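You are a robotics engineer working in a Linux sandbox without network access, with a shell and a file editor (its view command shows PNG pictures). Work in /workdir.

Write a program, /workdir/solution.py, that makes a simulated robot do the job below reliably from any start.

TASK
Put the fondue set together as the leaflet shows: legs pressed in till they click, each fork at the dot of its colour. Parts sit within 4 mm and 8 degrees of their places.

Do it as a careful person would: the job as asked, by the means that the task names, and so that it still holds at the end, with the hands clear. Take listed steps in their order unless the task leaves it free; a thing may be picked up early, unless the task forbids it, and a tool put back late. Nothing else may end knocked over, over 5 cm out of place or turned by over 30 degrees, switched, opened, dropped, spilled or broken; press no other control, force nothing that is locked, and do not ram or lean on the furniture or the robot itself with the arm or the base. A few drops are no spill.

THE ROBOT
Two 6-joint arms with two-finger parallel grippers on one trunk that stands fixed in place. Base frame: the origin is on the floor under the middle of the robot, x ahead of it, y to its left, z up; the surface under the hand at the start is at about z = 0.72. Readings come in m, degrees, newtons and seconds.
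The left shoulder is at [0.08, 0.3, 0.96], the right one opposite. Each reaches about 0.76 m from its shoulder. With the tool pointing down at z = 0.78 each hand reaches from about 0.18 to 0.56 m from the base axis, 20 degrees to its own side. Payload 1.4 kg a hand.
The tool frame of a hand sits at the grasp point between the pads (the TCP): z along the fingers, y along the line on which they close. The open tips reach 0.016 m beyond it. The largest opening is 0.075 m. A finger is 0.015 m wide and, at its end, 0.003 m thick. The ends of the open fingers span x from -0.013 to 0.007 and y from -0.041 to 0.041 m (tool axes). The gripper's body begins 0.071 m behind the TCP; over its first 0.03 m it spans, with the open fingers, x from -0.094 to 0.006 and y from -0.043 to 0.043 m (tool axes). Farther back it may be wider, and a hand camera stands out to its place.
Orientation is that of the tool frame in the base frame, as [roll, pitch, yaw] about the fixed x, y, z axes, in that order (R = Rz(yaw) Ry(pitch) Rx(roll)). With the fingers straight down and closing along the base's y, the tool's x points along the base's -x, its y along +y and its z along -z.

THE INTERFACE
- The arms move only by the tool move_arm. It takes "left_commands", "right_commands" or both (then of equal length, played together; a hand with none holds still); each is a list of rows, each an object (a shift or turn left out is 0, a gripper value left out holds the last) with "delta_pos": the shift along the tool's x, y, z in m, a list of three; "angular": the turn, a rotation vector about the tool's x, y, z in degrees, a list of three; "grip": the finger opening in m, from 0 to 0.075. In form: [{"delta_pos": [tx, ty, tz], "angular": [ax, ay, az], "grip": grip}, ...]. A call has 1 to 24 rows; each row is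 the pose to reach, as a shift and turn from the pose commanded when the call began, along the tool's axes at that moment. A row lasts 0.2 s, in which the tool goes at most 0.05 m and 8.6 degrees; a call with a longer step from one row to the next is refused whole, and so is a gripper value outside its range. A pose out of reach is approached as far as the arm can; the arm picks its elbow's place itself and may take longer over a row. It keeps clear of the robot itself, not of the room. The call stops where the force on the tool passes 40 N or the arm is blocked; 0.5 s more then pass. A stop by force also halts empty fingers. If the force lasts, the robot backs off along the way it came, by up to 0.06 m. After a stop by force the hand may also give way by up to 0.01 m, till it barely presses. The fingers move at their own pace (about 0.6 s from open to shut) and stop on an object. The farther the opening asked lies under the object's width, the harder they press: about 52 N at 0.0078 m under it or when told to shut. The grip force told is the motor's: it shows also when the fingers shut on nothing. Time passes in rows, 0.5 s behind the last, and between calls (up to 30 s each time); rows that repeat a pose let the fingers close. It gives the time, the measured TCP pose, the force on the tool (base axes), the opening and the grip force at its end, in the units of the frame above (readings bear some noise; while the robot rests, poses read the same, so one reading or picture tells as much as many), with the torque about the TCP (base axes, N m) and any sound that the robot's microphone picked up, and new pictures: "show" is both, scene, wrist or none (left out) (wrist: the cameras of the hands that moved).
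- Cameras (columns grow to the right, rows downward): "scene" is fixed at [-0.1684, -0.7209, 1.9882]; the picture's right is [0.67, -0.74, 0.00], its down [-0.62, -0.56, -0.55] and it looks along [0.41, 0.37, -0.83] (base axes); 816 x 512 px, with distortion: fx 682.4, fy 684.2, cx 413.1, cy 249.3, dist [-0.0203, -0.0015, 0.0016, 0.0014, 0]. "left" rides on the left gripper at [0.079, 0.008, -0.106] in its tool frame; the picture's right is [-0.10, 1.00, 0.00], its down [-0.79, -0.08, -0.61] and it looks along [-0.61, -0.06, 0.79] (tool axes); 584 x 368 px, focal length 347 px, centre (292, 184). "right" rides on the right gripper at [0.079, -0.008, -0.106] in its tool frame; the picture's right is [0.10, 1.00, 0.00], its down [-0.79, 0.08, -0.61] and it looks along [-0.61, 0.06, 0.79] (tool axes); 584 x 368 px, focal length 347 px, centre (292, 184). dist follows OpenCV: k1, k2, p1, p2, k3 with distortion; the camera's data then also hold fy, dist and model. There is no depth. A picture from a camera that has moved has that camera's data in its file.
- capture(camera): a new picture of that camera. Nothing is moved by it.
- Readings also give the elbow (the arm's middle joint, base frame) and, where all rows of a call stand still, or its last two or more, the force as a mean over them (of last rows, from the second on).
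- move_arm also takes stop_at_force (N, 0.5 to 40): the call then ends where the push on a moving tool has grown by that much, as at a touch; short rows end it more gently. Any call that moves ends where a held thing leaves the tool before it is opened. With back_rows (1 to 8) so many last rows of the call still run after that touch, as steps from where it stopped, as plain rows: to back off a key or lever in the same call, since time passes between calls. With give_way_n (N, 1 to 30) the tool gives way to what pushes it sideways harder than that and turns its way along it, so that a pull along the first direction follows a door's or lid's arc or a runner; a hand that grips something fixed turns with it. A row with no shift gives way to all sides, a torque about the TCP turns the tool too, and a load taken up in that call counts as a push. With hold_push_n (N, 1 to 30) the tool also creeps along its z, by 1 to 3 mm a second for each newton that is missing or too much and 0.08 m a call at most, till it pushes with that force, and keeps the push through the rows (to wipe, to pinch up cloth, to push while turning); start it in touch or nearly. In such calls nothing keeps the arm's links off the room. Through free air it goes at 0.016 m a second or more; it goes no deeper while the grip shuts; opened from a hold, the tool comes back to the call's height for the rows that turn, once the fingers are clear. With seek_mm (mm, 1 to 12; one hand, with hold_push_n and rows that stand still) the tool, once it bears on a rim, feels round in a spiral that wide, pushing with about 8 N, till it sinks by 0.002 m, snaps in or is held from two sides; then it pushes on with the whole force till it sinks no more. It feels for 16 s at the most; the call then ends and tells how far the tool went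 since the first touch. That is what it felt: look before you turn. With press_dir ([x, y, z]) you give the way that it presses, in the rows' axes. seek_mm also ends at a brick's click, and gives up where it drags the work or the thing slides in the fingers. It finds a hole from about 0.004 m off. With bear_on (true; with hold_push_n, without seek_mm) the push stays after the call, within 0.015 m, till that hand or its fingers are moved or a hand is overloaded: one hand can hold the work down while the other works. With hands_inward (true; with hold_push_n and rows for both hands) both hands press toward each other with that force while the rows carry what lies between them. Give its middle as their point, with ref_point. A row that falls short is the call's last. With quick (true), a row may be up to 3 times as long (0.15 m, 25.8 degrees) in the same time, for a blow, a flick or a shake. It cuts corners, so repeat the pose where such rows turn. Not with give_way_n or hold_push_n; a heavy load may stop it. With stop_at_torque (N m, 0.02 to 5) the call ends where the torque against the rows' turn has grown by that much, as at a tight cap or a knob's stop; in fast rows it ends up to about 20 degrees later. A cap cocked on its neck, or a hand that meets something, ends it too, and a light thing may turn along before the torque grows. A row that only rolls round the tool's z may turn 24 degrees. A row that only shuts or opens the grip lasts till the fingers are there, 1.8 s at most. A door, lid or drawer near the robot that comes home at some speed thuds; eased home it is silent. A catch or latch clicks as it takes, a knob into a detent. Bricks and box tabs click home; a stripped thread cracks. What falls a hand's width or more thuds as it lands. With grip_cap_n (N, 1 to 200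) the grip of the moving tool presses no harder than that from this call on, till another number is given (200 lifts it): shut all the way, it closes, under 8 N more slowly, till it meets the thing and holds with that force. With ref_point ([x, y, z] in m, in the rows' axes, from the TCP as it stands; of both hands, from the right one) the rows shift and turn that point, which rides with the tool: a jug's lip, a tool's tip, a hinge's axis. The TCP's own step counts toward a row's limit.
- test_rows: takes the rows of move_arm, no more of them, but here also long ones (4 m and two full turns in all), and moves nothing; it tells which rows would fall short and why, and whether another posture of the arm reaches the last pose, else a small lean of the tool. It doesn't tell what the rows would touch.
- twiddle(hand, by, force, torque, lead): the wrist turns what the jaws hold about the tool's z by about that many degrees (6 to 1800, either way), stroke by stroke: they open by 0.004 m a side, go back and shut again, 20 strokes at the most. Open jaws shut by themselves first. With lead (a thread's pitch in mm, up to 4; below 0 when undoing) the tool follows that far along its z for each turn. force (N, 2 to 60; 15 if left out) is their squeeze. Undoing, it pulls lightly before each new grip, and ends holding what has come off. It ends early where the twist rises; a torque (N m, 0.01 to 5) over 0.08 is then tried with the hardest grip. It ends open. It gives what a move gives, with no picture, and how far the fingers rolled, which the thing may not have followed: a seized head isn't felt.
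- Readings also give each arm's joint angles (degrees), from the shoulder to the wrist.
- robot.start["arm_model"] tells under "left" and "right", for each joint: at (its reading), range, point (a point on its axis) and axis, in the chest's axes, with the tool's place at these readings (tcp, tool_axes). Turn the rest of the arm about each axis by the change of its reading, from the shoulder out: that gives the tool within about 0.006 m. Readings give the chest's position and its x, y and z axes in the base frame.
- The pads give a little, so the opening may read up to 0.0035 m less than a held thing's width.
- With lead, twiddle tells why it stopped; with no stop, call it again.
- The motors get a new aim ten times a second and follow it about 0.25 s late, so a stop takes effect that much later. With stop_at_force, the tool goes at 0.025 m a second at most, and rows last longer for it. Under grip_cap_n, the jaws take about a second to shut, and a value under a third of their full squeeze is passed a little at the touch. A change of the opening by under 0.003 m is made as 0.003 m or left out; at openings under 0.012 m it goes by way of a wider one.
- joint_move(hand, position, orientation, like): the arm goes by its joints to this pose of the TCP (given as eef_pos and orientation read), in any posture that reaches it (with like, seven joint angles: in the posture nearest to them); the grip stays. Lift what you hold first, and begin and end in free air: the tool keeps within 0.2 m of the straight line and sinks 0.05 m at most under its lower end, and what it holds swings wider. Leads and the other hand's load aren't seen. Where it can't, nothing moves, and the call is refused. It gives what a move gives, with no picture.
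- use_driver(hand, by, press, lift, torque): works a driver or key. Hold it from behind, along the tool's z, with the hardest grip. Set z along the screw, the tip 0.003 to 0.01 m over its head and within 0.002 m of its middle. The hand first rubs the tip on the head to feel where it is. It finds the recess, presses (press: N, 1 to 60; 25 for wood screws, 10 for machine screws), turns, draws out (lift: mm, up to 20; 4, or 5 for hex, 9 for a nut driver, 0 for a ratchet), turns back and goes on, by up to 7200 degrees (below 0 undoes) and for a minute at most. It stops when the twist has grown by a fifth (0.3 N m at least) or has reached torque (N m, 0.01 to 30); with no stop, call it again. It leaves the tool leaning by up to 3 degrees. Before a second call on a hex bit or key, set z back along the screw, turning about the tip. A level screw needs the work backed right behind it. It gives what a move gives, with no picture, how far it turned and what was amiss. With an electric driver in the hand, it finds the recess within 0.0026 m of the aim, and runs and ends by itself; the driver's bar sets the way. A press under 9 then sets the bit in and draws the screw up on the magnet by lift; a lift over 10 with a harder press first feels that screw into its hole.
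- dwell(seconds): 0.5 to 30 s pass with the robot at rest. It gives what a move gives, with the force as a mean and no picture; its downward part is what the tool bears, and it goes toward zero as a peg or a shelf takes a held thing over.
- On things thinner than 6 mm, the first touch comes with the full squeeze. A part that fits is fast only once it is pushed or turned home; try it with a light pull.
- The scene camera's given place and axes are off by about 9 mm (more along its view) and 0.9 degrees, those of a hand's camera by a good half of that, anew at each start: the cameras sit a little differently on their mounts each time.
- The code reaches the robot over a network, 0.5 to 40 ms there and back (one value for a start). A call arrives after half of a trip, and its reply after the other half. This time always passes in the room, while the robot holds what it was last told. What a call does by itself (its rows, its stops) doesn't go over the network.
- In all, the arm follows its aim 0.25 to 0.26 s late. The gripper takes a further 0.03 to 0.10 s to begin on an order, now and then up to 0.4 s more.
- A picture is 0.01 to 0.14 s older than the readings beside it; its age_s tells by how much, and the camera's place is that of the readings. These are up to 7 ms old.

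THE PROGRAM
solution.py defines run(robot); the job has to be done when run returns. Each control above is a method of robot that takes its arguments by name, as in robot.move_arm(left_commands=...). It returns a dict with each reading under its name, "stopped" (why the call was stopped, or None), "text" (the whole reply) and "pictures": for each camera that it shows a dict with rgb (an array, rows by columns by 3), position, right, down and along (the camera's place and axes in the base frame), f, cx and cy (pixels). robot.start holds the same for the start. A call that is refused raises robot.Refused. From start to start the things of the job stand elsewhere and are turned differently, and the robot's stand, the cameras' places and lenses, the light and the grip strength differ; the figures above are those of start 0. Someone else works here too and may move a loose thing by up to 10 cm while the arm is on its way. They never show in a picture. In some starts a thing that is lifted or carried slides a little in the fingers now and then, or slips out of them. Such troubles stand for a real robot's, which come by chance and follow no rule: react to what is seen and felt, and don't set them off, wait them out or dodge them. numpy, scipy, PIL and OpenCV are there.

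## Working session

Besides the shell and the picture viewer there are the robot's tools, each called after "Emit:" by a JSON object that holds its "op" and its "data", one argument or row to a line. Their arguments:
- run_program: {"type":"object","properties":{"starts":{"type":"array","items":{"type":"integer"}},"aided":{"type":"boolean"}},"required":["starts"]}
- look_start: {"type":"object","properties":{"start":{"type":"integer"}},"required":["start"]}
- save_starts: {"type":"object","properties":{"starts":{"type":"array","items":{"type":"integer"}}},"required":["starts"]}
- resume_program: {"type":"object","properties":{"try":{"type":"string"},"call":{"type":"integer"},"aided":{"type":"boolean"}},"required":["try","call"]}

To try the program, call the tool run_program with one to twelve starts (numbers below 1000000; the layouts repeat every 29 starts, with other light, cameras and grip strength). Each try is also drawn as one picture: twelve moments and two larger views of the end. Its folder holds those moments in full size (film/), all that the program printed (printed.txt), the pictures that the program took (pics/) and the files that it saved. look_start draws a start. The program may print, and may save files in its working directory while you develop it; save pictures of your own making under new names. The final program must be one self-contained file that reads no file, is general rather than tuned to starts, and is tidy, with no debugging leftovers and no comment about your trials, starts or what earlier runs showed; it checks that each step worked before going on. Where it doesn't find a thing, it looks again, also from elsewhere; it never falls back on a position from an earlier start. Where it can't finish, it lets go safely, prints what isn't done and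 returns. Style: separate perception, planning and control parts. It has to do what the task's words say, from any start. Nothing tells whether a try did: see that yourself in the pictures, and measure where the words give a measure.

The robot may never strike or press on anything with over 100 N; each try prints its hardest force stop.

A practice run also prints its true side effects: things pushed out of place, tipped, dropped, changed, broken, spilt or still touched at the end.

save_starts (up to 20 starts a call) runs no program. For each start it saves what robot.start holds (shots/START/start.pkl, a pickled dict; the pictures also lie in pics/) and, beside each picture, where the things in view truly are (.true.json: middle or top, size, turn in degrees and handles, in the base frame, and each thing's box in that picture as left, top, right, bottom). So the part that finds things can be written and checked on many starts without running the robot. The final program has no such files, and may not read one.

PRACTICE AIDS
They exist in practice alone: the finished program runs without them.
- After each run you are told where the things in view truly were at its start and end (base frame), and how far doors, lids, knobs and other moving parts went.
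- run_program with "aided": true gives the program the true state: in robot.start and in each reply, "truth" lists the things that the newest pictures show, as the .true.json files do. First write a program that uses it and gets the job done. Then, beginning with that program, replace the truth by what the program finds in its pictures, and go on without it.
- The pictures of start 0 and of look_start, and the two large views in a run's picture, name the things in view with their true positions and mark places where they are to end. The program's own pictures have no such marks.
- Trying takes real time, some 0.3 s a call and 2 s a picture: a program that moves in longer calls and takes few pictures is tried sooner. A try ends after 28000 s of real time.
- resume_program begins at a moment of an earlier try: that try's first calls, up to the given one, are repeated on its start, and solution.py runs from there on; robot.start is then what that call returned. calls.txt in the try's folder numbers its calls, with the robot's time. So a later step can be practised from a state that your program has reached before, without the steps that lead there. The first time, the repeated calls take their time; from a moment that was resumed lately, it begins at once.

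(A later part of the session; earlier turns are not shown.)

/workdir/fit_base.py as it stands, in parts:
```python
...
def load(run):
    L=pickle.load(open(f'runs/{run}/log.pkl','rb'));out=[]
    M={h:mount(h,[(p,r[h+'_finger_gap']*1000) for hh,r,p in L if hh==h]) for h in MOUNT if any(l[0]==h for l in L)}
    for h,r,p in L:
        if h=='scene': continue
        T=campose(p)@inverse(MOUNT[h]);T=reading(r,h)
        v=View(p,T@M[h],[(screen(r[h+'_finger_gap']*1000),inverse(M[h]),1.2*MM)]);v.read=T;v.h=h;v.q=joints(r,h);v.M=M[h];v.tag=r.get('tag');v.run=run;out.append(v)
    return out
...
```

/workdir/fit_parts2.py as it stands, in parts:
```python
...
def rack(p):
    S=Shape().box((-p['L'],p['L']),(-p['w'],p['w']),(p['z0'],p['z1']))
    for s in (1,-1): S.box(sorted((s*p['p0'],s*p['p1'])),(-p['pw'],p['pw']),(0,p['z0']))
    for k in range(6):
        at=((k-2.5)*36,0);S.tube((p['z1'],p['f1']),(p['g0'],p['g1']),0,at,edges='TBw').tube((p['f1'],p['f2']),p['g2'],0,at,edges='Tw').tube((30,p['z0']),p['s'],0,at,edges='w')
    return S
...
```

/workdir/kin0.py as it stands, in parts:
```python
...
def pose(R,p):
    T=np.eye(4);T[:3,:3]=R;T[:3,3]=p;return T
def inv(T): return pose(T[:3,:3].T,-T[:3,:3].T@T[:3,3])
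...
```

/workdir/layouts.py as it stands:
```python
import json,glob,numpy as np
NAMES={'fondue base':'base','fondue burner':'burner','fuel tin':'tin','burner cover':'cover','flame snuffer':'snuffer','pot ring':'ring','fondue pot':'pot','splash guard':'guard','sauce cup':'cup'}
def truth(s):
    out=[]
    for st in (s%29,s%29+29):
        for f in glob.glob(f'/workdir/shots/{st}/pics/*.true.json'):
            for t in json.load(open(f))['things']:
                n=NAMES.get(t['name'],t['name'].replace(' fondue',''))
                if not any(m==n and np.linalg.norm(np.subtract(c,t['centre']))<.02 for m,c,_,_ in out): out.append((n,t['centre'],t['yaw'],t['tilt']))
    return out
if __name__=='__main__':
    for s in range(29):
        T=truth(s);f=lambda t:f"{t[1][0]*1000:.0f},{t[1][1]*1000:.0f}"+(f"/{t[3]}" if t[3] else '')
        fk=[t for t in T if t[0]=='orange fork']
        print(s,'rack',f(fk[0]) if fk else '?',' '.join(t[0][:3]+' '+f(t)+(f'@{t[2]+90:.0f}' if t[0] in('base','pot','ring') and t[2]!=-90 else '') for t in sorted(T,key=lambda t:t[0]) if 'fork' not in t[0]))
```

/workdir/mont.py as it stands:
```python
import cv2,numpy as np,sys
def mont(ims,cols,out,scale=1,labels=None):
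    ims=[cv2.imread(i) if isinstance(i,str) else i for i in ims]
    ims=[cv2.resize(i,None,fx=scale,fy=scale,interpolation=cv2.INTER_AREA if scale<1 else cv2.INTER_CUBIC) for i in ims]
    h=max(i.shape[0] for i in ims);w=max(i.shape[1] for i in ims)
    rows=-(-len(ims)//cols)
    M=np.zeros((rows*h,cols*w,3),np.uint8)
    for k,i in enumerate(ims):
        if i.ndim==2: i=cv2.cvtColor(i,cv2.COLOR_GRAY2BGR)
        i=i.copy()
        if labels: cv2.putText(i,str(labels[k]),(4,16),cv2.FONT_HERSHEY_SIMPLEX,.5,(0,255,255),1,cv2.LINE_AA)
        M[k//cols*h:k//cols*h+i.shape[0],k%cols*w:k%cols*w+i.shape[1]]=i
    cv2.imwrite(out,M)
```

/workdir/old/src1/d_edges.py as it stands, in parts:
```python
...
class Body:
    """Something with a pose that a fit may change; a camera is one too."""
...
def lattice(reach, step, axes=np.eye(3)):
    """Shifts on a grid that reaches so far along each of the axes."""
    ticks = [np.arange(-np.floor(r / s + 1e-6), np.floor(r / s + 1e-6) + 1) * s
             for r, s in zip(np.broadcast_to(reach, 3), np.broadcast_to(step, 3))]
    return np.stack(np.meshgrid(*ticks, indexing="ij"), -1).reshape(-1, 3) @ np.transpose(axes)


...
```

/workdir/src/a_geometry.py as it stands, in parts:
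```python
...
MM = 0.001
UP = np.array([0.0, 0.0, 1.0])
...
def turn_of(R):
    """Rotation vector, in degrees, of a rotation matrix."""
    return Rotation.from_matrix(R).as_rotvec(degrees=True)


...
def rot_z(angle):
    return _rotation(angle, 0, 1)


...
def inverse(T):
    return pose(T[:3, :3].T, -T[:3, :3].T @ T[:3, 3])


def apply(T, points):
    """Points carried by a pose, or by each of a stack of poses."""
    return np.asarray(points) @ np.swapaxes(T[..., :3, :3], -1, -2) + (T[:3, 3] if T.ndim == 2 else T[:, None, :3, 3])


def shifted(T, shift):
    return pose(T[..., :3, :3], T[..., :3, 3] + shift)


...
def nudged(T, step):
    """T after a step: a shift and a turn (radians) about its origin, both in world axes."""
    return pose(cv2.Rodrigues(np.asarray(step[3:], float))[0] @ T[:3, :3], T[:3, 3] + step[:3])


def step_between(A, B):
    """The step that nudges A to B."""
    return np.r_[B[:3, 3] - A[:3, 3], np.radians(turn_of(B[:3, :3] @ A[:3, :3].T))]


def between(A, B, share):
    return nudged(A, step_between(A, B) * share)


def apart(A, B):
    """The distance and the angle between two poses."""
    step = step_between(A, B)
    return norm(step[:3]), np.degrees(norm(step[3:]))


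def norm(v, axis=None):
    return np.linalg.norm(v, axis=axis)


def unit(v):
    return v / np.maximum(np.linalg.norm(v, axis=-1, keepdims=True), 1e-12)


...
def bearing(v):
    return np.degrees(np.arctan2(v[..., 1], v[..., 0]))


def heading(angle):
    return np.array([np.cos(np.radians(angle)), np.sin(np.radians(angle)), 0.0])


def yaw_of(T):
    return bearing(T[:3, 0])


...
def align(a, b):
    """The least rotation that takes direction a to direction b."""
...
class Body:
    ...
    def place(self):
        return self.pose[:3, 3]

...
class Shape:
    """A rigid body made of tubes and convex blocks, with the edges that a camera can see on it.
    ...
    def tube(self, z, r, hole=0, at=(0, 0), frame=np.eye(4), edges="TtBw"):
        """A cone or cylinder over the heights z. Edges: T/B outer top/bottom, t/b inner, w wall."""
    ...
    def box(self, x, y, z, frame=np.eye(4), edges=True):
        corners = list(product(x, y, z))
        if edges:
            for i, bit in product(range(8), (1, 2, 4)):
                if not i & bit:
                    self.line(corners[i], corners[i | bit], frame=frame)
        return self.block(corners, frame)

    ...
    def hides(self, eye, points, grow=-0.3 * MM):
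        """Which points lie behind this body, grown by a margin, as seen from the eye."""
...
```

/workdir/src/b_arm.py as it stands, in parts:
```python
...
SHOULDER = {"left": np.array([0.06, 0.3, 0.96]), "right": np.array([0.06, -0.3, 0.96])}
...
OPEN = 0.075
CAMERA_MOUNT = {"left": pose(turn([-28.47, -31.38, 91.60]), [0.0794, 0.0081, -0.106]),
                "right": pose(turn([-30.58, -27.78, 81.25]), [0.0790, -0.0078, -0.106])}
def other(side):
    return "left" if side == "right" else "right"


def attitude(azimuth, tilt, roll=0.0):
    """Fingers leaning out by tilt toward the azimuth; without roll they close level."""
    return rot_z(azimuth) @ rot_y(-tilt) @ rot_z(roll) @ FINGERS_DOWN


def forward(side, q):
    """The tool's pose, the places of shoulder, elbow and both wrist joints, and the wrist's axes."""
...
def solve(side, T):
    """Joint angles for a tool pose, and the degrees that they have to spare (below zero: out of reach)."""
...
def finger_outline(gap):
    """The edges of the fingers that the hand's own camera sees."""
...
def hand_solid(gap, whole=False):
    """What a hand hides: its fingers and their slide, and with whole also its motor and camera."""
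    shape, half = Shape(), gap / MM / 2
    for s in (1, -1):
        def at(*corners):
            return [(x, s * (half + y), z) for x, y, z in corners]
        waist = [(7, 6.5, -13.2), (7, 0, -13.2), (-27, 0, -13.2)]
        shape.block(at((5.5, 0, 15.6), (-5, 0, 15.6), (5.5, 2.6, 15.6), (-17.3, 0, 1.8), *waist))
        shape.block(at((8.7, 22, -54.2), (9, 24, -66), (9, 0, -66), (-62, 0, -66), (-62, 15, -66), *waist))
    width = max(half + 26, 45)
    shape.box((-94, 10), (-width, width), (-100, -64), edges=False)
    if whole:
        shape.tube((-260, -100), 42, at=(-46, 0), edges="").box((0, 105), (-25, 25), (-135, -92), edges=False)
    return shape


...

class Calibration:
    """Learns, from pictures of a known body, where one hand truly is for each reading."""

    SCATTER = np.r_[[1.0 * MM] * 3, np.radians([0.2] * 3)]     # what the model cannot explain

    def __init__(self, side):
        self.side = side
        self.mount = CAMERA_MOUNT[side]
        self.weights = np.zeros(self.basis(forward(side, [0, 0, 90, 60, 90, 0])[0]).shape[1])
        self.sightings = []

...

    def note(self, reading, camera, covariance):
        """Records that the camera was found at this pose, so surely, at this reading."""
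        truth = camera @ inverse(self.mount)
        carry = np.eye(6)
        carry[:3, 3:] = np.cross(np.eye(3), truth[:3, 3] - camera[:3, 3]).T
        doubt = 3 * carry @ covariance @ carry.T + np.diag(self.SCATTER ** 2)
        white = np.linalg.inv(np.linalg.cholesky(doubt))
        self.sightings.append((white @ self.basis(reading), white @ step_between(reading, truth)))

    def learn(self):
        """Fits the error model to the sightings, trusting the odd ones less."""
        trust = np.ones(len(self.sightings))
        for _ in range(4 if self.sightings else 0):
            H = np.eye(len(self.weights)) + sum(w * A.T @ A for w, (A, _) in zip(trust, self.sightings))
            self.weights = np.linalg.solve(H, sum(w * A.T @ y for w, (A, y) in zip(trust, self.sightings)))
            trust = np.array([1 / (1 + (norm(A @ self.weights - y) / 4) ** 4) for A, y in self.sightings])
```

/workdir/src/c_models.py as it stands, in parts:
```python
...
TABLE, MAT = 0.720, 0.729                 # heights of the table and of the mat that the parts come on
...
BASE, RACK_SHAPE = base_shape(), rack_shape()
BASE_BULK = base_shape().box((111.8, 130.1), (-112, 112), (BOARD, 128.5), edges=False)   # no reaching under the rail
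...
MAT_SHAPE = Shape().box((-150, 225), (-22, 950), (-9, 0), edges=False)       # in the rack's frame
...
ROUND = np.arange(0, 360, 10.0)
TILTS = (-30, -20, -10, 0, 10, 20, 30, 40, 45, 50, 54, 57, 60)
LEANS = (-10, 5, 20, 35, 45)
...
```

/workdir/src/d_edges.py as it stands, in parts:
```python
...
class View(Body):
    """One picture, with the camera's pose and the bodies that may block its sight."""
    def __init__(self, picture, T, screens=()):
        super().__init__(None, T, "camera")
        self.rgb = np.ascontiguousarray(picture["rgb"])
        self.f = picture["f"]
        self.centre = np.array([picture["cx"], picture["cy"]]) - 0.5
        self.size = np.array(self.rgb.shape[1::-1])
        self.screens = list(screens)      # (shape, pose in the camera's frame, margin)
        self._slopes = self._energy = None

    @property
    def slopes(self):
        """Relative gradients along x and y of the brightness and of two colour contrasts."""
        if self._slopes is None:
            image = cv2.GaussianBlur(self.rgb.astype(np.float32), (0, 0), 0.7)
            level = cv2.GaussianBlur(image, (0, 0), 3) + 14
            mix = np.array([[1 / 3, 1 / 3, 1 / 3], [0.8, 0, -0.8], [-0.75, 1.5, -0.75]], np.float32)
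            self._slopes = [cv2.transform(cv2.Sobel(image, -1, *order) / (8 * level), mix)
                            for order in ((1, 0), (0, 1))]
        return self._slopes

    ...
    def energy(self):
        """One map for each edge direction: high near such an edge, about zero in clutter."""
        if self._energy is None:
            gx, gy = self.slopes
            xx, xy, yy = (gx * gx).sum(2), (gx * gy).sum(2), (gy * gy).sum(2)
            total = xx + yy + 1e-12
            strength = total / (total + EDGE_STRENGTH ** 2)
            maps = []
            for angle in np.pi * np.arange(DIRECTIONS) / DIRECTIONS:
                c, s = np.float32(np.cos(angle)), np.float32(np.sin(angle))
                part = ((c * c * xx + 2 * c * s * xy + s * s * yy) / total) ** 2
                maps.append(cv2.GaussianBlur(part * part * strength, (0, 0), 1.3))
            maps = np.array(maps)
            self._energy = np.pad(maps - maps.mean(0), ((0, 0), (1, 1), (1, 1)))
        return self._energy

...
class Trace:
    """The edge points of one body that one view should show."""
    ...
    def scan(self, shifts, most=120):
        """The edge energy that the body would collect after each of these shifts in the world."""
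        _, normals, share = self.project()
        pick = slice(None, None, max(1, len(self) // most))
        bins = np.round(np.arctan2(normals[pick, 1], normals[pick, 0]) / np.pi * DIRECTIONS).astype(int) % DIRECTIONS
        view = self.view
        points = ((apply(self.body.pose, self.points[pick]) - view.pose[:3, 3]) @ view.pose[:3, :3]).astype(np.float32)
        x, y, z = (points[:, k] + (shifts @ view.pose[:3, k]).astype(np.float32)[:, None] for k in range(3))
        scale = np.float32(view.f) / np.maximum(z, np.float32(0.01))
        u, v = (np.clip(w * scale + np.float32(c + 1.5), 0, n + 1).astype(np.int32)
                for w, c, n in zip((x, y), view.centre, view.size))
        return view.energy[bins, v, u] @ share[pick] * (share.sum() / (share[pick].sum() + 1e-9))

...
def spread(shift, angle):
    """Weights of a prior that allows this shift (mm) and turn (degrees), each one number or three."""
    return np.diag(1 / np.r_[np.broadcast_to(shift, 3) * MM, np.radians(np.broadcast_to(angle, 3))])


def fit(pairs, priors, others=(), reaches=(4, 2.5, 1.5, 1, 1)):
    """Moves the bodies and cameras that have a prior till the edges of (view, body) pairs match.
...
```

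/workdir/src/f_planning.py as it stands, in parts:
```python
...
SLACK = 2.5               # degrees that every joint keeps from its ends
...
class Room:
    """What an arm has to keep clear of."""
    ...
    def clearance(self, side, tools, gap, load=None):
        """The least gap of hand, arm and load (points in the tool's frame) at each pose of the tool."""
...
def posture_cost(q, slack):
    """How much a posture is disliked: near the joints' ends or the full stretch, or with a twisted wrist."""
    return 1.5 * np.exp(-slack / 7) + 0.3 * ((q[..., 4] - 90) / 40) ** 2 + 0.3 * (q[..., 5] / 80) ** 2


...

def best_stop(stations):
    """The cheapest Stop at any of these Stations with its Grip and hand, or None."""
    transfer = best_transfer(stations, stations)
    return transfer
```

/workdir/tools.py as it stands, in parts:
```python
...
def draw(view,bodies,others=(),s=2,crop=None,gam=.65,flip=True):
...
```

```bash
cd /workdir; python3 - <<'E'
s=open('src/b_arm.py').read()
a=s.index('TRUNK = ');b=s.index('class Calibration')
s=s[:a]+'''TRUNK = Body(Shape().box((-100, 168), (-440, 440), (783, 858), edges=False)
             .tube((830, 2000), 40, at=(-40, 0), edges="")
             .tube((830, 1010), 70, at=(60, 300), edges="")
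             .tube((830, 1010), 70, at=(60, -300), edges=""), np.eye(4), "trunk")


def arm_body(side, reading, tool, gap, margin=0.0):
    """The whole arm as one body, for the other arm to keep clear of and as a screen to its camera."""
    shape = hand_solid(gap, whole=True)
    _, places, axes = forward(side, solve(side, reading)[0])
    ends = apply(inverse(reading), [*places, places[-1] + axes[:, 0] * 0.095])
    for a, b in zip(ends, ends[1:]):
        shape.tube((-25, norm(b - a) / MM + 10), 40 + margin / MM, frame=pose(align(UP, b - a), a), edges="")
    if margin:
        shape.box((-96 - margin / MM, 100 + margin / MM), np.array([-1, 1]) * (gap / 2 + 0.025 + margin) / MM,
                  (-135, -60), edges=False)
    return Body(shape, tool, side + " arm")


'''+s[b:]
s=s.replace('''shape.tube((-260, -100), 42, at=(-46, 0), edges="").box((0, 105), (-25, 25), (-135, -92), edges=False)''','''shape.tube((-200, -100), 33, at=(-45, 0), edges="").box((-15, 104), (-24, 24), (-136, -96), edges=False)''')
a=s.index('    def note(');
s=s[:a]+'''    def note(self, reading, camera, covariance):
        """Records that the camera was found at this pose, so surely, at this reading."""
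        truth = camera @ inverse(self.mount)
        doubt = 3 * carried(truth[:3, 3] - camera[:3, 3]) @ covariance @ carried(truth[:3, 3] - camera[:3, 3]).T
        white = np.linalg.inv(np.linalg.cholesky(doubt + np.diag(self.SCATTER ** 2)))
        self.sightings.append([white, self.basis(reading), reading, truth])


def carried(lever):
    """Turns the step of a pose into the step of a point that rides with it at this lever."""
    carry = np.eye(6)
    carry[:3, 3:] = np.cross(np.eye(3), lever).T
    return carry


def learn(calibrations, landmark=None):
    """Fits the arms' errors to their sightings, trusting the odd ones less.

    A landmark, on which all sightings were taken, is shifted and turned on the table to suit them.
    """
    size = len(calibrations[0].weights)
    total = size * len(calibrations) + 3
    rows = []
    for n, calibration in enumerate(calibrations):
        for white, basis, reading, truth in calibration.sightings:
            A = np.zeros((6, total))
            A[:, n * size:(n + 1) * size] = basis
            if landmark:
                A[:, -3:] = -carried(truth[:3, 3] - landmark.place)[:, [0, 1, 5]] * (0.03, 0.03, 0.1)
            rows.append((white @ A, white @ step_between(reading, truth)))
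    if not rows:
        return
    A, y = (np.array(column) for column in zip(*rows))
    trust = np.ones(len(rows))
    for _ in range(5):
        weighted = (A * trust[:, None, None]).reshape(-1, total)
        x = np.linalg.solve(np.eye(total) + weighted.T @ A.reshape(-1, total), weighted.T @ y.ravel())
        trust = 1 / (1 + (norm(A @ x - y, axis=1) / 4) ** 4)
    for n, calibration in enumerate(calibrations):
        calibration.weights = x[n * size:(n + 1) * size]
    if landmark:
        before, landmark.pose = landmark.pose, nudged(landmark.pose, [0.03 * x[-3], 0.03 * x[-2], 0, 0, 0, 0.1 * x[-1]])
        for calibration in calibrations:
            for sighting in calibration.sightings:
                sighting[3] = landmark.pose @ inverse(before) @ sighting[3]
'''
s=s.replace('''        self.weights = np.zeros(self.basis(forward(side, [0, 0, 90, 60, 90, 0])[0]).shape[1])''','''        self.weights = np.zeros(self.basis(forward(side, [0, 0, 90, 60, 90, 0])[0]).shape[1])''')
open('src/b_arm.py','w').write(s)

s=open('src/c_models.py').read()
s=s.replace("TILTS = (-30,","TILTS = (-50, -40, -30,")
s+='''

class Scene:
    """What is known of the things on the table."""

    def __init__(self):
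        self.base = self.rack = None
        self.holders, self.parts = [], []

    def named(self, name):
        return [part for part in self.parts if part.name == name]

    def things(self, *without):
        """The bodies that a camera can see."""
        return [body for body in (self.base, self.rack, *self.holders, *self.parts) if body and body not in without]

    def obstacles(self, *without):
        """The bodies that a hand has to keep clear of."""
        bodies = [Body(BASE_BULK, body.pose, body.name) if body is self.base else body for body in self.things(*without)]
        return bodies + ([Body(MAT_SHAPE, self.rack.pose, "mat")] if self.rack else [])
'''
open('src/c_models.py','w').write(s)

s=open('src/f_planning.py').read()
a=s.index('def best_stop')
s=s[:a]+'''def detours(side, start, goal):
    """Joint angles through which a way from one pose to another might lead."""
    poses = []
    middle = forward(side, (solve(side, start)[0] + solve(side, goal)[0]) / 2)[0]
    for T in (start, goal, middle):
        inward = -heading(bearing(T[:3, 3] - SHOULDER[side]))
        poses += [shifted(T, UP * up + inward * back) for up in (0.025, 0.06, 0.11, 0.17) for back in (0, 0.04, 0.11)]
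        poses += [shifted(T, UP * up - inward * 0.05) for up in (0.04, 0.11, 0.17)]
        poses += [shifted(T, -T[:3, 2] * back) for back in (0.04, 0.09)]
        poses += [pose(attitude(bearing(-inward), 30), SHOULDER[side] - inward * out + UP * 0.07) for out in (0.33, 0.45)]
    q, slack = solve(side, np.array(poses))
    return q[slack > SLACK]


def route(arm, goal, room, gap, load=None, cruise=0.81):
    """The joint angles at the corners of a clear way to a pose of the tool, or None.

    Away from its ends the way keeps the tool above the cruising height.
    """
    side, ends = arm.side, np.array([arm.reading, arm.reading_for(goal)])
    q = np.vstack([solve(side, ends)[0], detours(side, *ends)])
    nodes = forward(side, q)[0]
    errors = np.array([step_between(T, arm.truth_for(T)) for T in nodes])
    at_ends = room.clearance(side, np.array([arm.tool, goal]), gap, load)
    own = Room([], -np.inf)
    own_at_ends = min(own.clearance(side, ends, gap).min() - MM, 0.004)
    lengths = norm(nodes[:, None, :3, 3] - nodes[:, :3, 3], axis=2) + 0.0015 * np.abs(q[:, None] - q).max(2)

    def is_clear(a, b, margin):
        share = np.linspace(0, 1, 3 + int(lengths[a, b] / 0.018))[:, None]
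        read = forward(side, q[a] + (q[b] - q[a]) * share)[0]
        error = errors[a] + (errors[b] - errors[a]) * share
        tools = pose(Rotation.from_rotvec(error[:, 3:]).as_matrix() @ read[:, :3, :3], read[:, :3, 3] + error[:, :3])
        offsets = read[:, None, :3, 3] - ends[:, :3, 3]
        lowest = ends[:, 2, 3] + errors[:2, 2] + 0.6 * norm(offsets[..., :2], axis=2) - 0.008
        needed = np.minimum(at_ends * 0.7, at_ends - MM) + 0.2 * norm(offsets, axis=2) * margin / 0.02
        return ((tools[:, 2, 3] >= np.minimum(lowest.min(1), cruise)).all()
                and (room.clearance(side, tools, gap, load) >= np.minimum(needed.min(1), margin)).all()
                and (own.clearance(side, read, gap) >= own_at_ends).all())

    for margin in (0.02, 0.011, 0.005):
        costs, passed = lengths + 0.05, set()
        for _ in range(250):
            before = dijkstra(costs, indices=1, return_predecessors=True)[1]
            if before[0] < 0:
                break
            way = [0]
            while way[-1] != 1:
                way.append(before[way[-1]])
            for a, b in zip(way, way[1:]):
                if (a, b) not in passed and not is_clear(a, b, margin):
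                    costs[a, b] = costs[b, a] = 0
                    break
                passed.add((a, b))
            else:
                return q[way]
    return None


SIGHT = unit(np.array([-0.42, 0, 0.907]))     # the middle of what the fingers leave free, in the tool's axes


def viewpoints(arm, target, room, distance, direction, lowest=0.0, screens=()):
    """Poses from which the hand's camera sees a point, the nearest to this distance and direction first."""
    side = arm.side
    out = bearing(target - SHOULDER[side])
    swing, tilt, far = np.array(list(product(range(-70, 71, 10), range(-30, 61, 10), (0.85, 1, 1.2, 1.45, 1.8)))).T
    R = attitude(out + swing, tilt)
    cameras = target - R @ SIGHT * (distance * far)[:, None]
    tools = pose(R, cameras - R @ arm.mount[:3, 3])
    q, slack = solve(side, tools)
    costs = posture_cost(q, np.maximum(slack, 0)) + 12 * np.log(far) ** 2 + 12 * (1 - R @ SIGHT @ unit(direction))
    for k in np.argsort(costs):
        if (slack[k] > SLACK + 3 and tools[k, 2, 3] > lowest and room.clearance(side, tools[k:k + 1], OPEN)[0] > 0.02
                and not any(body.shape.hides(*apply(inverse(body.pose), [cameras[k]]), apply(inverse(body.pose), [target]))[0]
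                            for body in screens) and arm.reaches(tools[k])):
            yield tools[k]


def looking(azimuth, slant):
    """The direction of a look that slants from straight down toward the azimuth."""
    return heading(azimuth) * np.sin(np.radians(slant)) - UP * np.cos(np.radians(slant))
'''
open('src/f_planning.py','w').write(s)

s=open('src/d_edges.py').read()
s=s.replace('''        self._slopes = self._energy = None

''','''        self._slopes = self._energy = None

    def shrunk(self, factor):
        """This view at a lower resolution, in which a rougher guess still meets the edges."""
        rgb = cv2.resize(self.rgb, None, fx=1 / factor, fy=1 / factor, interpolation=cv2.INTER_AREA)
        cx, cy = (self.centre + 0.5) / factor
        return View({"rgb": rgb, "f": self.f / factor, "cx": cx, "cy": cy}, self.pose, self.screens)

    def forget(self):
        self._slopes = self._energy = None

''',1)
s=s.replace("self._energy = np.pad(maps - maps.mean(0), ((0, 0), (1, 1), (1, 1)))","self._energy = np.pad(np.round(120 * (maps - maps.mean(0))).astype(np.int8), ((0, 0), (1, 1), (1, 1)))")
s=s.replace("return view.energy[bins, v, u] @ share[pick] * (share.sum() / (share[pick].sum() + 1e-9))","return view.energy[bins, v, u] @ share[pick].astype(np.float32) * (share.sum() / (120 * share[pick].sum() + 1e-9))")
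open('src/d_edges.py','w').write(s)
E
cat > src/g_control.py <<'E'
from f_planning import *

# =============================================================================
# Control: moving the arms by what their readings tell
# =============================================================================


class Trouble(Exception):
    """A step went wrong; the job looks at how things stand and tries again."""


class Link:
    """The robot and the last thing that it told."""

    def __init__(self, robot):
        self.robot, self.reply = robot, robot.start


class Arm:
    """One arm. Its methods take true poses of the tool and turn them into commands."""

    def __init__(self, link, side):
        self.link, self.side = link, side
        self.calibration = Calibration(side)
        self.bias = np.zeros(6)           # what the last picture showed the calibration to be off by here
        self.command = self.reading
        self.own = Room([], -np.inf)

    def told(self, name):
        return self.link.reply[f"{self.side}_{name}"]

    @property
    def reading(self):
        return pose(Rotation.from_euler("xyz", self.told("orientation"), degrees=True).as_matrix(), self.told("eef_pos"))

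    @property
    def tool(self):
        return self.truth_for(self.reading)

    @property
    def gap(self):
        return self.told("finger_gap")

    @property
    def force(self):
        return np.array(self.told("force"))

    @property
    def mount(self):
        return self.calibration.mount

    def body(self, margin=0.0):
        return arm_body(self.side, self.reading, self.tool, self.gap, margin)

    def truth_for(self, reading):
        return nudged(self.calibration.truth(reading), self.bias)

    def reading_for(self, tool):
        return self.calibration.reading(nudged(tool, -self.bias))

    def reaches(self, tool):
        reading = self.reading_for(tool)
        return solve(self.side, reading)[1] > SLACK and (
            reading[0, 3] > 0.33 or self.own.clearance(self.side, reading[None], 0.05)[0] > 0.002)

    def play(self, commands, grip=None, **options):
        """Sends commanded poses, one a row. Returns why the arm stopped short, or None."""
        for first in range(0, len(commands), 24):
            steps = [inverse(self.command) @ T for T in commands[first:first + 24]]
            rows = [{"delta_pos": step[:3, 3].tolist(), "angular": turn_of(step[:3, :3]).tolist()} for step in steps]
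            if grip is not None:
                rows = [dict(row, grip=float(np.clip(grip, 0, OPEN))) for row in rows]
            reply = self.link.reply = self.link.robot.move_arm(**{f"{self.side}_commands": rows}, **options)
            self.command = self.command @ steps[-1]
            stopped = reply["stopped"] or ("out of reach" if "out of reach" in reply["text"] else None)
            if stopped:
                self.command = self.reading
                return stopped
        return None

    def slide(self, tool, pace=0.012, grip=None, **options):
        """Moves straight to a pose nearby, so many metres a row, allowing for how the tool trails its command."""
        goal = nudged(self.command, step_between(self.reading, self.reading_for(tool)))
        distance, angle = apart(self.command, goal)
        shares = eased(max(distance / pace, angle / 4))
        return self.play([between(self.command, goal, share) for share in shares], grip, **options)

    def settle(self, tool, tolerance=0.7 * MM, lever=(0, 0, 0), tries=5):
        """Corrects the command till a point that rides with the tool is where this pose puts it."""
        for _ in range(tries):
            miss = (apply(tool, lever) - apply(self.tool, lever)) * (1, 1, 0.5)
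            if norm(miss) < tolerance and apart(tool, self.tool)[1] < 0.8:
                return
            if self.slide(between(self.tool, tool, 0.85)):
                return

    def travel(self, corners, pace=0.035):
        """Moves by the joints through these corners."""
        lag = step_between(self.reading, self.command)
        for n, (a, b) in enumerate(zip(corners, corners[1:])):
            path = forward(self.side, np.linspace(a, b, 25))[0]
            rows = max(max(distance / pace, angle / (pace * 190)) for distance, angle in map(apart, path, path[1:])) * 24
            shares = eased(rows)
            path = forward(self.side, a + (b - a) * shares[:, None])[0]
            stopped = self.play([nudged(T, lag * (1 - share) * (n == 0)) for T, share in zip(path, shares)])
            if stopped:
                raise Trouble(f"the {self.side} arm stopped on its way: {stopped}")

    def grip(self, gap, **options):
        return self.play([self.command], gap, **options)


def eased(rows):
    """Shares of a way, one a row, for a move that takes so many rows at full speed and starts and ends gently."""
    count = int(np.ceil(rows + (2.0 if rows > 1 else 0.0 if rows > 0 else 1.0)))
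    speeds = np.minimum(np.minimum(np.arange(count), np.arange(count)[::-1]) + 1, 3)
    return np.cumsum(speeds) / speeds.sum()
E
cat > src/e_perception.py <<'E'
from c_models import *
from d_edges import *

# =============================================================================
# Perception: finding the camera's seat, the base and the parts
# =============================================================================


def find_mount(side, picture, gap):
    """Where a hand's camera truly sits, from the outline of the fingers in its picture."""
    view, hand = View(picture, np.eye(4)), Body(finger_outline(gap), inverse(CAMERA_MOUNT[side]))
    expected, shifts = hand.pose, lattice(0.013, (0.0012, 0.001, 0.0012), hand.pose[:3, :3])
    hand.pose = shifted(hand.pose, shifts[Trace(view, hand).scan(shifts).argmax()])
    fit([(view, hand)], {hand: (expected, spread(5, 0.35))}, reaches=(2, 1.5, 1, 1))
    return inverse(hand.pose)


def support(views, body, others=()):
    """The share of a body's expected edges that the views show, and the length of those edges."""
    found, length = np.array([Trace(view, body, others).support() for view in views]).reshape(-1, 2).T
    return float(found @ length / (length.sum() + 1e-9)), float(length.sum())


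def orient(view, base, others=(), rough=False):
    """Finds the camera's pose from the base in its picture. Returns its covariance, or None."""
    expected = view.pose
    if rough:
        best = -np.inf, expected
        for roll in (-6, -4, -2, 0, 2, 4, 6):
            view.pose = expected @ pose(rot_z(roll))
            trace, shifts = Trace(view, base, others), lattice((0.04, 0.04, 0.012), (0.002, 0.002, 0.006), view.pose[:3, :3])
            if len(trace) > 10:
                scores = trace.scan(shifts)
                best = max(best, (scores.max(), shifted(view.pose, -shifts[scores.argmax()])), key=lambda b: b[0])
        view.pose = best[1]
    prior = spread(10, 4) if rough else spread(2.5, 0.6)
    covariance = fit([(view, base)], {view: (expected, prior)}, others, (5, 4, 3, 2, 1.5, 1) if rough else (4, 2.5, 1.5, 1))
    share, length = support([view], base, others)
    if share > 0.5 and length > 60:
        return covariance[view]
    view.pose = expected
    return None


def guesses(views, shape, centre, reach, yaws, count):
    """The likeliest places of a large upright body near a point, from shrunk views."""
    small, shifts, found = [view.shrunk(3) for view in views], lattice((0.04, 0.04, 0), 0.005), []
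    for tile, yaw in product(lattice((*reach, 0), 0.08), yaws):
        body = Body(shape, pose(rot_z(yaw), centre + tile))
        traces = [trace for trace in (Trace(view, body) for view in small) if len(trace) > 20]
        if traces:
            scores = sum(trace.scan(shifts, 200) for trace in traces)
            found.append((scores.max(), shifted(body.pose, shifts[scores.argmax()])))
    best = []
    for _, T in sorted(found, key=lambda f: -f[0]):
        if len(best) < count and all(distance > 0.03 or angle > 12 for distance, angle in (apart(T, B) for B in best)):
            best.append(T)
    return best


def find_base(view):
    """The base, as one picture of a camera that is not yet calibrated shows it, or None."""
    expected, best = view.pose, (0, None)
    for T in guesses([view], BASE, np.array([0.43, -0.06, MAT]), (0.09, 0.17), range(0, 360, 6), 5):
        base = Body(BASE, T, "base")
        if orient(view, base, rough=True) is not None:
            share, length = support([view], base)
            T = expected @ inverse(view.pose) @ T
            if share > 0.62 and length > 250 and share * length > best[0]:
                best = share * length, Body(BASE, pose(rot_z(yaw_of(T)), (*T[:2, 3], MAT)), "base")
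        view.pose = expected
    return best[1]
E
cat > t3.py <<'E'
from tools import *
from e_perception import *
from layouts import truth
from kin0 import reading
import time
for s in range(int(sys.argv[1]),int(sys.argv[2])):
    st=pickle.load(open(f'shots/{s}/start.pkl','rb'));t=time.time();h='right'
    M=find_mount(h,st['pictures'][h],.075);v=View(st['pictures'][h],reading(st,h)@M,[(hand_solid(.075),inverse(M),1.2*MM)])
    b=find_base(v);T=[x for x in truth(s) if x[0]=='base'][0]
    print(s,None if b is None else ((b.place[:2]-T[1][:2])*1000,round(yaw_of(b.pose)-T[2]-90)),f'{time.time()-t:.1f}',end='; ',flush=True)
E
export OMP_NUM_THREADS=1; (python3 t3.py 0 20 > o1.txt &  python3 t3.py 20 40 > o2.txt; wait); cat o1.txt o2.txt | sed 's/array//g'
```

```text
0 (([4.11, 0.11]), 1) 10.5; 1 (([ 15.68, -23.96]), -4) 9.3; 2 (([-12.49,  -6.44]), 0) 8.0; 3 (([9.61, 1.42]), -2) 10.0; 4 (([-10.67,  11.77]), 5) 8.3; 5 (([-4.95, -7.88]), -2) 9.3; 6 (([-5.64, 12.65]), 1) 9.4; 7 (([ 3.56, -8.83]), 0) 8.9; 8 (([ -8.45, -12.41]), 1) 7.3; 9 (([-6.94,  9.94]), 2) 8.9; 10 (([ 11.89, -10.34]), -2) 9.0; 11 (([12.21, -0.37]), 2) 9.4; 12 (([-2.17, -1.43]), 1) 9.1; 13 (([ 7.58, -1.05]), -1) 11.7; 14 (([-2.48,  9.4 ]), 4) 9.8; 15 (([14.05,  5.09]), -3) 10.1; 16 (([-38.89,  11.63]), 4) 5.8; 17 (([23.35,  4.15]), -5) 8.9; 18 (([7.71, 7.36]), -2) 10.4; 19 (([9.04, 0.86]), 1) 10.3; 20 (([ 16.34, -12.95]), -2) 10.0; 21 (([-1.46,  7.32]), 1) 9.8; 22 (([-22.88,   1.53]), 5) 8.7; 23 (([-5.66,  3.97]), 0) 8.3; 24 (([ 3.97, -4.74]), -1) 9.7; 25 (([ 1.32, -4.99]), 2) 10.0; 26 (([-4.86,  8.74]), 3) 8.6; 27 (([-4.75, -5.91]), 1) 10.0; 28 (([ 34.26, -32.56]), -3) 7.2; 29 (([ 3.27, -2.64]), 1) 8.6; 30 (([  5.91, -30.34]), -3) 5.0; 31 (([-13.17,  -5.11]), 0) 7.5; 32 (([ 19.44, -10.08]), -2) 6.5; 33 (([-9.18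, 12.11]), 5) 10.2; 34 (([ -2.29, -10.  ]), -2) 7.6; 35 (([-4.51, 10.49]), 0) 10.2; 36 (([ 2.34, -9.14]), 0) 6.4; 37 (([ 5.12, -9.8 ]), 0) 6.7; 38 (([-7.18, 12.27]), 2) 9.0; 39 (([ 10.87, -11.17]), -1) 7.2; 
```

```bash
cd /workdir; cat > src/h_eyes.py <<'E'
from e_perception import *
from g_control import *

# =============================================================================
# Control: going places and looking at things
# =============================================================================

UNSEEN = 0.945            # nothing on the table is as tall as this


class Explorer:
    """Moves the arms round what is known of the table, and keeps that knowledge fresh."""

    def __init__(self, robot):
        self.robot, self.link, self.scene = robot, Link(robot), Scene()
        self.arms = {side: Arm(self.link, side) for side in SIDES}
        self.floor = UNSEEN

    def room(self, arm, *without):
        return Room([*self.scene.obstacles(*without), self.arms[other(arm.side)].body(0.02)], self.floor)

    def go(self, arm, tool, part=None, gap=None):
        """Brings the tool to a pose by a clear way, with a part in the fingers or none."""
        gap = max(arm.gap, gap or 0)
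        load = None if part is None else apply(inverse(arm.tool) @ part.pose, part.shape.skin)
        cruise = 0.81 if part is None else 0.775 + arm.tool[2, 3] - apply(part.pose, part.shape.skin)[:, 2].min()
        corners = route(arm, tool, self.room(arm, part), gap, load, cruise)
        if corners is None:
            raise Trouble(f"no clear way for the {arm.side} arm")
        held = part and inverse(arm.tool) @ part.pose
        try:
            arm.travel(corners, 0.035 if part is None else 0.025)
        finally:
            if norm(np.ptp(forward(arm.side, corners)[0][:, :3, 3], axis=0)) > 0.05:
                arm.bias = np.zeros(6)
            if part:
                part.pose = arm.tool @ held

    def rest(self, arm):
        """Takes an arm up and out to its own side."""
        out = -30 * SIGN[arm.side]
        tool = pose(attitude(out, 20), SHOULDER[arm.side] + heading(out) * 0.3 + UP * 0.07)
        if apart(arm.tool, tool)[0] > 0.03:
            self.go(arm, tool)

    def snap(self, arm, picture=None):
        """A view from a hand's camera, placed by the calibrated readings."""
        picture = picture or self.robot.capture(camera=arm.side)["pictures"][arm.side]
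        camera, neighbour = arm.tool @ arm.mount, self.arms[other(arm.side)].body()
        return View(picture, camera, [(hand_solid(arm.gap), inverse(arm.mount), 1.2 * MM),
                                      (neighbour.shape, inverse(camera) @ neighbour.pose, 2 * MM)])

    def aim(self, arm, target, distance, direction, *without):
        """Points a hand's camera at a spot. Returns whether it could."""
        for tool, _ in zip(viewpoints(arm, target, self.room(arm), distance, direction,
                                      screens=self.scene.things(*without) if without else ()), range(3)):
            try:
                self.go(arm, tool)
                return True
            except Trouble:
                continue
        return False

    def sight_base(self, arm, view, rough):
        """Adds to an arm's calibration from a view of the base."""
        covariance = orient(view, self.scene.base, rough=rough)
        if covariance is not None:
            arm.calibration.note(arm.reading, view.pose, covariance)
            learn([a.calibration for a in self.arms.values()], self.scene.base)

    def calibrate(self):
        """Finds the base, and from views of it the errors of both arms. Returns the views."""
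        left, right = self.arms["left"], self.arms["right"]
        for arm in (left, right):
            arm.calibration.mount = find_mount(arm.side, self.robot.start["pictures"][arm.side], arm.gap)
        views = [(arm, arm.reading, self.snap(arm, self.robot.start["pictures"][arm.side])) for arm in (left, right)]
        view = views[-1][2]
        for y, swing in ((-0.1, 0), (0.0, 20), (-0.2, -20), (0.1, 0), (-0.1, 30), (None, None)):
            self.scene.base = find_base(view)
            if self.scene.base or y is None:
                break
            self.aim(right, np.array([0.43, y, MAT]), 0.42, looking(25 + swing, 35))
            view = self.snap(right)
        if not self.scene.base:
            raise Trouble("the base is not to be seen")
        self.sight_base(right, view, rough=True)
        for arm in (right, left):
            self.rest(self.arms[other(arm.side)])
            wishes = [(0, 0, 0, 35), (20, 0, 40, 45), (20, 0, -40, 45), (60, 0, 0, 65), (-50, 70, -15, 15),
                      (-50, -70, 20, 25), (40, 60, 20, 55), (40, -60, -20, 55), (0, 0, 15, 25), (0, 0, -15, 50)]
            for x, y, swing, slant in wishes:
                target = apply(self.scene.base.pose, np.array([x, y, BOARD]) * MM)
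                out = bearing(target - SHOULDER[arm.side])
                if len(arm.calibration.sightings) < 7 and self.aim(arm, target, 0.34, looking(out + swing, slant)):
                    views.append((arm, arm.reading, self.snap(arm)))
                    self.sight_base(arm, views[-1][2], rough=True)
                    views[-1][2].forget()
            if len(arm.calibration.sightings) < 4:
                raise Trouble(f"the {arm.side} camera does not make out the base")
        for arm, reading, view in views:
            view.pose = arm.truth_for(reading) @ arm.mount
        return [view for _, _, view in views]

    def sweep(self):
        """Views of the whole table from above."""
        views, y0 = [], self.scene.base.place[1]
        spots = {"left": [(0.27, 0.2, 8), (0.29, 0.43, 12), (0.5, 0.42, 30), (0.7, 0.38, 45), (0.7, 0.18, 45), (0.68, 0, 50)],
                 "right": [(0.25, -0.02, 8), (0.25, -0.25, 8), (0.33, -0.48, 20), (0.5, -0.44, 30), (0.66, -0.24, 40),
                           (0.68, -0.02, 42)]}
        for side, targets in spots.items():
            arm = self.arms[side]
            self.rest(self.arms[other(side)])
            for x, y, slant in targets:
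                target = np.array([x, y0 + y, MAT])
                if self.aim(arm, target, 0.36, looking(bearing(target - SHOULDER[side]), slant)):
                    views.append(self.snap(arm))
        return views
E
cat > solution.py <<'E'
import os;os.environ['OMP_NUM_THREADS']='1';os.environ['OPENBLAS_NUM_THREADS']='1'
import sys,pickle,time;sys.path.insert(0,'/workdir/src')
from h_eyes import *
cv2.setNumThreads(1)
def run(robot):
    t=time.time();e=Explorer(robot);V=e.calibrate();print('cal',time.time()-t,time.process_time());V+=e.sweep()
    for v in V: v.forget()
    pickle.dump((V,e.scene.base.pose,{s:a.calibration for s,a in e.arms.items()}),open('survey.pkl','wb'))
    print(len(V),e.scene.base.place,yaw_of(e.scene.base.pose),[len(a.calibration.sightings) for a in e.arms.values()],time.time()-t,time.process_time())
E
```

```text
(no output)
```

Emit:
{"op": "run_program", "data": {
  "starts": [1,19,23,12]
}}

```text
start 1: the program ran to its end; ended at 77 s after 47 calls; force stops 0; side effects: none; picture: runs/009_start1/film.png
truly, at the start (base frame, m): fondue base middle [0.385, -0.16, 0.799], turned -90.0 degrees; fondue burner middle [0.592, -0.231, 0.739], turned -11.0 degrees; fuel tin middle [0.187, -0.345, 0.743], turned 132.0 degrees; burner cover middle [0.59, -0.393, 0.738], turned 180.0 degrees; flame snuffer middle [0.371, -0.639, 0.733], turned -152.0 degrees; pot ring middle [0.292, -0.475, 0.736], turned -90.0 degrees; fondue pot middle [0.372, 0.233, 0.767], turned 67.0 degrees; splash guard middle [0.47, -0.48, 0.741], turned -90.0 degrees; sauce cup middle [0.234, 0.063, 0.746], turned 31.0 degrees; sauce cup middle [0.358, 0.085, 0.746], turned 2.0 degrees; sauce cup middle [0.709, 0.285, 0.737], turned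 9.0 degrees; sauce cup middle [0.701, 0.131, 0.737], turned 99.0 degrees; red fondue fork middle [0.363, -0.587, 0.835], turned -90.0 degrees; orange fondue fork middle [0.255, -0.587, 0.835], turned -90.0 degrees; yellow fondue fork middle [0.435, -0.587, 0.835], turned -90.0 degrees; blue fondue fork middle [0.399, -0.587, 0.835], turned -90.0 degrees
truly, at the end (base frame, m): fondue base middle [0.385, -0.16, 0.799], turned -90.0 degrees; fondue burner middle [0.592, -0.231, 0.739], turned -11.0 degrees; fuel tin middle [0.187, -0.345, 0.743], turned 132.0 degrees; burner cover middle [0.59, -0.393, 0.738], turned 180.0 degrees; flame snuffer middle [0.371, -0.639, 0.733], turned -152.0 degrees; pot ring middle [0.292, -0.475, 0.736], turned -90.0 degrees; fondue pot middle [0.372, 0.233, 0.767], turned 67.0 degrees; splash guard middle [0.47, -0.48, 0.741], turned -90.0 degrees; sauce cup middle [0.234, 0.063, 0.746], turned 31.0 degrees; sauce cup middle [0.709, 0.285, 0.737], turned 9.0 degrees; sauce cup middle [0.701, 0.131, 0.737], turned 99.0 degrees; red fondue fork middle [0.363, -0.587, 0.835], turned -90.0 degrees; orange fondue fork middle [0.255, -0.587, 0.835], turned -90.0 degrees; yellow fondue fork middle [0.435, -0.587, 0.835], turned -90.0 degrees; green fondue fork middle [0.291, -0.587, 0.835], turned -90.0 degrees; blue fondue fork middle [0.399, -0.587, 0.835], turned -90.0 degrees
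cal 76.4120032787323 21.413761804
24 [ 0.38747234 -0.17218954  0.729     ] -1.7438523629689222 [7, 7] 101.24613666534424 22.841371254

start 19: the program ran to its end; ended at 85 s after 51 calls; force stops 0; side effects: none; picture: runs/009_start19/film.png
truly, at the start (base frame, m): fondue base middle [0.475, -0.1, 0.799], turned -90.0 degrees; fondue burner middle [0.714, -0.087, 0.735], turned 90.0 degrees; fuel tin middle [0.436, -0.587, 0.738], turned 25.0 degrees; burner cover middle [0.509, -0.3, 0.742], turned -90.0 degrees; flame snuffer middle [0.419, -0.3, 0.742], turned -90.0 degrees; pot ring middle [0.344, -0.414, 0.736], turned 174.0 degrees; fondue pot middle [0.419, 0.265, 0.767], turned 90.0 degrees; splash guard middle [0.558, -0.421, 0.741], turned -90.0 degrees; sauce cup middle [0.315, 0.102, 0.746], turned -69.0 degrees; sauce cup middle [0.469, 0.099, 0.746], turned 92.0 degrees; sauce cup middle [0.561, 0.1, 0.746], turned 41.0 degrees; sauce cup middle [0.677, 0.068, 0.742], turned 161.0 degrees; red fondue fork middle [0.451, -0.527, 0.835], turned -90.0 degrees; orange fondue fork middle [0.343, -0.527, 0.835], turned -90.0 degrees; yellow fondue fork middle [0.523, -0.527, 0.835], turned -90.0 degrees; green fondue fork middle [0.379, -0.527, 0.835], turned -90.0 degrees
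truly, at the end (base frame, m): fondue base middle [0.475, -0.1, 0.799], turned -90.0 degrees; fondue burner middle [0.714, -0.087, 0.735], turned 90.0 degrees; fuel tin middle [0.436, -0.587, 0.738], turned 25.0 degrees; burner cover middle [0.509, -0.3, 0.742], turned -90.0 degrees; flame snuffer middle [0.419, -0.3, 0.742], turned -90.0 degrees; pot ring middle [0.344, -0.414, 0.736], turned 174.0 degrees; fondue pot middle [0.419, 0.265, 0.767], turned 90.0 degrees; splash guard middle [0.558, -0.421, 0.741], turned -90.0 degrees; sauce cup middle [0.315, 0.102, 0.746], turned -69.0 degrees; sauce cup middle [0.469, 0.099, 0.746], turned 92.0 degrees; sauce cup middle [0.561, 0.1, 0.746], turned 41.0 degrees; sauce cup middle [0.677, 0.068, 0.742], turned 161.0 degrees; red fondue fork middle [0.451, -0.527, 0.835], turned -90.0 degrees; orange fondue fork middle [0.343, -0.527, 0.835], turned -90.0 degrees; yellow fondue fork middle [0.523, -0.527, 0.835], turned -90.0 degrees; green fondue fork middle [0.379, -0.527, 0.835], turned -90.0 degrees
cal 79.38704299926758 23.738564904
26 [ 0.46954042 -0.10435317  0.729     ] -0.8299664106935911 [7, 7] 109.98304581642151 25.321587584

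start 23: the program ran to its end; ended at 89 s after 51 calls; force stops 0; side effects: none; picture: runs/009_start23/film.png
truly, at the start (base frame, m): fondue base middle [0.449, -0.095, 0.799], turned -174.0 degrees; fondue burner middle [0.681, -0.256, 0.741], turned -120.0 degrees; fuel tin middle [0.35, -0.31, 0.747], turned -90.0 degrees; burner cover middle [0.52, -0.31, 0.742], turned -90.0 degrees; flame snuffer middle [0.43, -0.31, 0.742], turned -90.0 degrees; pot ring middle [0.392, -0.425, 0.736], turned -90.0 degrees; fondue pot middle [0.497, 0.322, 0.767], turned 176.0 degrees; splash guard middle [0.57, -0.43, 0.741], turned -90.0 degrees; sauce cup middle [0.339, 0.265, 0.746], turned -153.0 degrees; sauce cup middle [0.495, 0.124, 0.746], turned 55.0 degrees; sauce cup middle [0.779, 0.167, 0.737], turned 173.0 degrees; sauce cup middle [0.636, 0.139, 0.746], turned 84.0 degrees; red fondue fork middle [0.463, -0.537, 0.835], turned -90.0 degrees; orange fondue fork middle [0.355, -0.537, 0.835], turned -90.0 degrees; yellow fondue fork middle [0.535, -0.537, 0.835], turned -90.0 degrees; green fondue fork middle [0.391, -0.537, 0.835], turned -90.0 degrees
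truly, at the end (base frame, m): fondue base middle [0.449, -0.095, 0.799], turned -174.0 degrees; fondue burner middle [0.681, -0.256, 0.741], turned -120.0 degrees; fuel tin middle [0.35, -0.31, 0.747], turned -90.0 degrees; burner cover middle [0.52, -0.31, 0.742], turned -90.0 degrees; flame snuffer middle [0.43, -0.31, 0.742], turned -90.0 degrees; pot ring middle [0.392, -0.425, 0.736], turned -90.0 degrees; fondue pot middle [0.497, 0.322, 0.767], turned 176.0 degrees; splash guard middle [0.57, -0.43, 0.741], turned -90.0 degrees; sauce cup middle [0.339, 0.265, 0.746], turned -153.0 degrees; sauce cup middle [0.495, 0.124, 0.746], turned 55.0 degrees; sauce cup middle [0.779, 0.167, 0.737], turned 173.0 degrees; sauce cup middle [0.636, 0.139, 0.746], turned 84.0 degrees; red fondue fork middle [0.463, -0.537, 0.835], turned -90.0 degrees; orange fondue fork middle [0.355, -0.537, 0.835], turned -90.0 degrees; yellow fondue fork middle [0.535, -0.537, 0.835], turned -90.0 degrees; green fondue fork middle [0.391, -0.537, 0.835], turned -90.0 degrees
cal 76.29782891273499 21.326010557
26 [ 0.4525918  -0.09384189  0.729     ] -83.25805943637006 [7, 7] 108.89204406738281 22.964939538

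start 12: the program ran to its end; ended at 89 s after 51 calls; force stops 0; side effects: none; picture: runs/009_start12/film.png
truly, at the start (base frame, m): fondue base middle [0.385, -0.11, 0.799], turned -90.0 degrees; fondue burner middle [0.671, -0.088, 0.735], turned 127.0 degrees; fuel tin middle [0.25, -0.31, 0.747], turned -90.0 degrees; burner cover middle [0.411, -0.307, 0.742], turned 6.0 degrees; flame snuffer middle [0.192, -0.225, 0.735], turned -108.0 degrees; pot ring middle [0.293, -0.425, 0.736], turned -90.0 degrees; fondue pot middle [0.327, 0.255, 0.767], turned 90.0 degrees; splash guard middle [0.47, -0.43, 0.741], turned -90.0 degrees; sauce cup middle [0.197, 0.141, 0.745], turned -164.0 degrees; sauce cup middle [0.339, 0.095, 0.746], turned 127.0 degrees; sauce cup middle [0.503, 0.143, 0.746], turned -148.0 degrees; sauce cup middle [0.722, 0.088, 0.737], turned -23.0 degrees; red fondue fork middle [0.363, -0.537, 0.835], turned -90.0 degrees; orange fondue fork middle [0.255, -0.537, 0.835], turned -90.0 degrees; yellow fondue fork middle [0.435, -0.537, 0.835], turned -90.0 degrees; green fondue fork middle [0.291, -0.537, 0.835], turned -90.0 degrees
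truly, at the end (base frame, m): fondue base middle [0.385, -0.11, 0.799], turned -90.0 degrees; fondue burner middle [0.671, -0.088, 0.735], turned 127.0 degrees; fuel tin middle [0.25, -0.31, 0.747], turned -90.0 degrees; burner cover middle [0.411, -0.307, 0.742], turned 6.0 degrees; flame snuffer middle [0.192, -0.225, 0.735], turned -108.0 degrees; pot ring middle [0.293, -0.425, 0.736], turned -90.0 degrees; fondue pot middle [0.327, 0.255, 0.767], turned 90.0 degrees; splash guard middle [0.47, -0.43, 0.741], turned -90.0 degrees; sauce cup middle [0.339, 0.095, 0.746], turned 127.0 degrees; sauce cup middle [0.503, 0.143, 0.746], turned -148.0 degrees; sauce cup middle [0.722, 0.088, 0.737], turned -23.0 degrees; red fondue fork middle [0.363, -0.537, 0.835], turned -90.0 degrees; orange fondue fork middle [0.255, -0.537, 0.835], turned -90.0 degrees; yellow fondue fork middle [0.435, -0.537, 0.835], turned -90.0 degrees; green fondue fork middle [0.291, -0.537, 0.835], turned -90.0 degrees; blue fondue fork middle [0.399, -0.537, 0.835], turned -90.0 degrees
cal 72.98152041435242 20.394113119
26 [ 0.37957605 -0.10614596  0.729     ] 0.8395509534832621 [7, 7] 107.56977653503418 22.009241385
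```

```bash
cd /workdir; cat > t3.py <<'E'
from tools import *
from e_perception import *
V,B,C=pickle.load(open(f'runs/{sys.argv[1]}/survey.pkl','rb'))
b=Body(BASE,B)
mont([draw(v,[],s=1,gam=.8) for v in V[-12:]],4,'v/a.png',labels=[str(v.place.round(2)) for v in V[-12:]],scale=.8)
print([round(support([v],b)[0],2) for v in V])
E
python3 t3.py 009_start1
```

```text
[0.24, 0.67, 0.85, 0.85, 0.88, 0.87, 0.77, 0.84, 0.8, 0.82, 0.76, 0.82, 0.58, 0.74, 0.73, 0.64, 0.33, 0.55, 0.78, 0.85, 0.0, 0.0, 0.78, 0.88]
```

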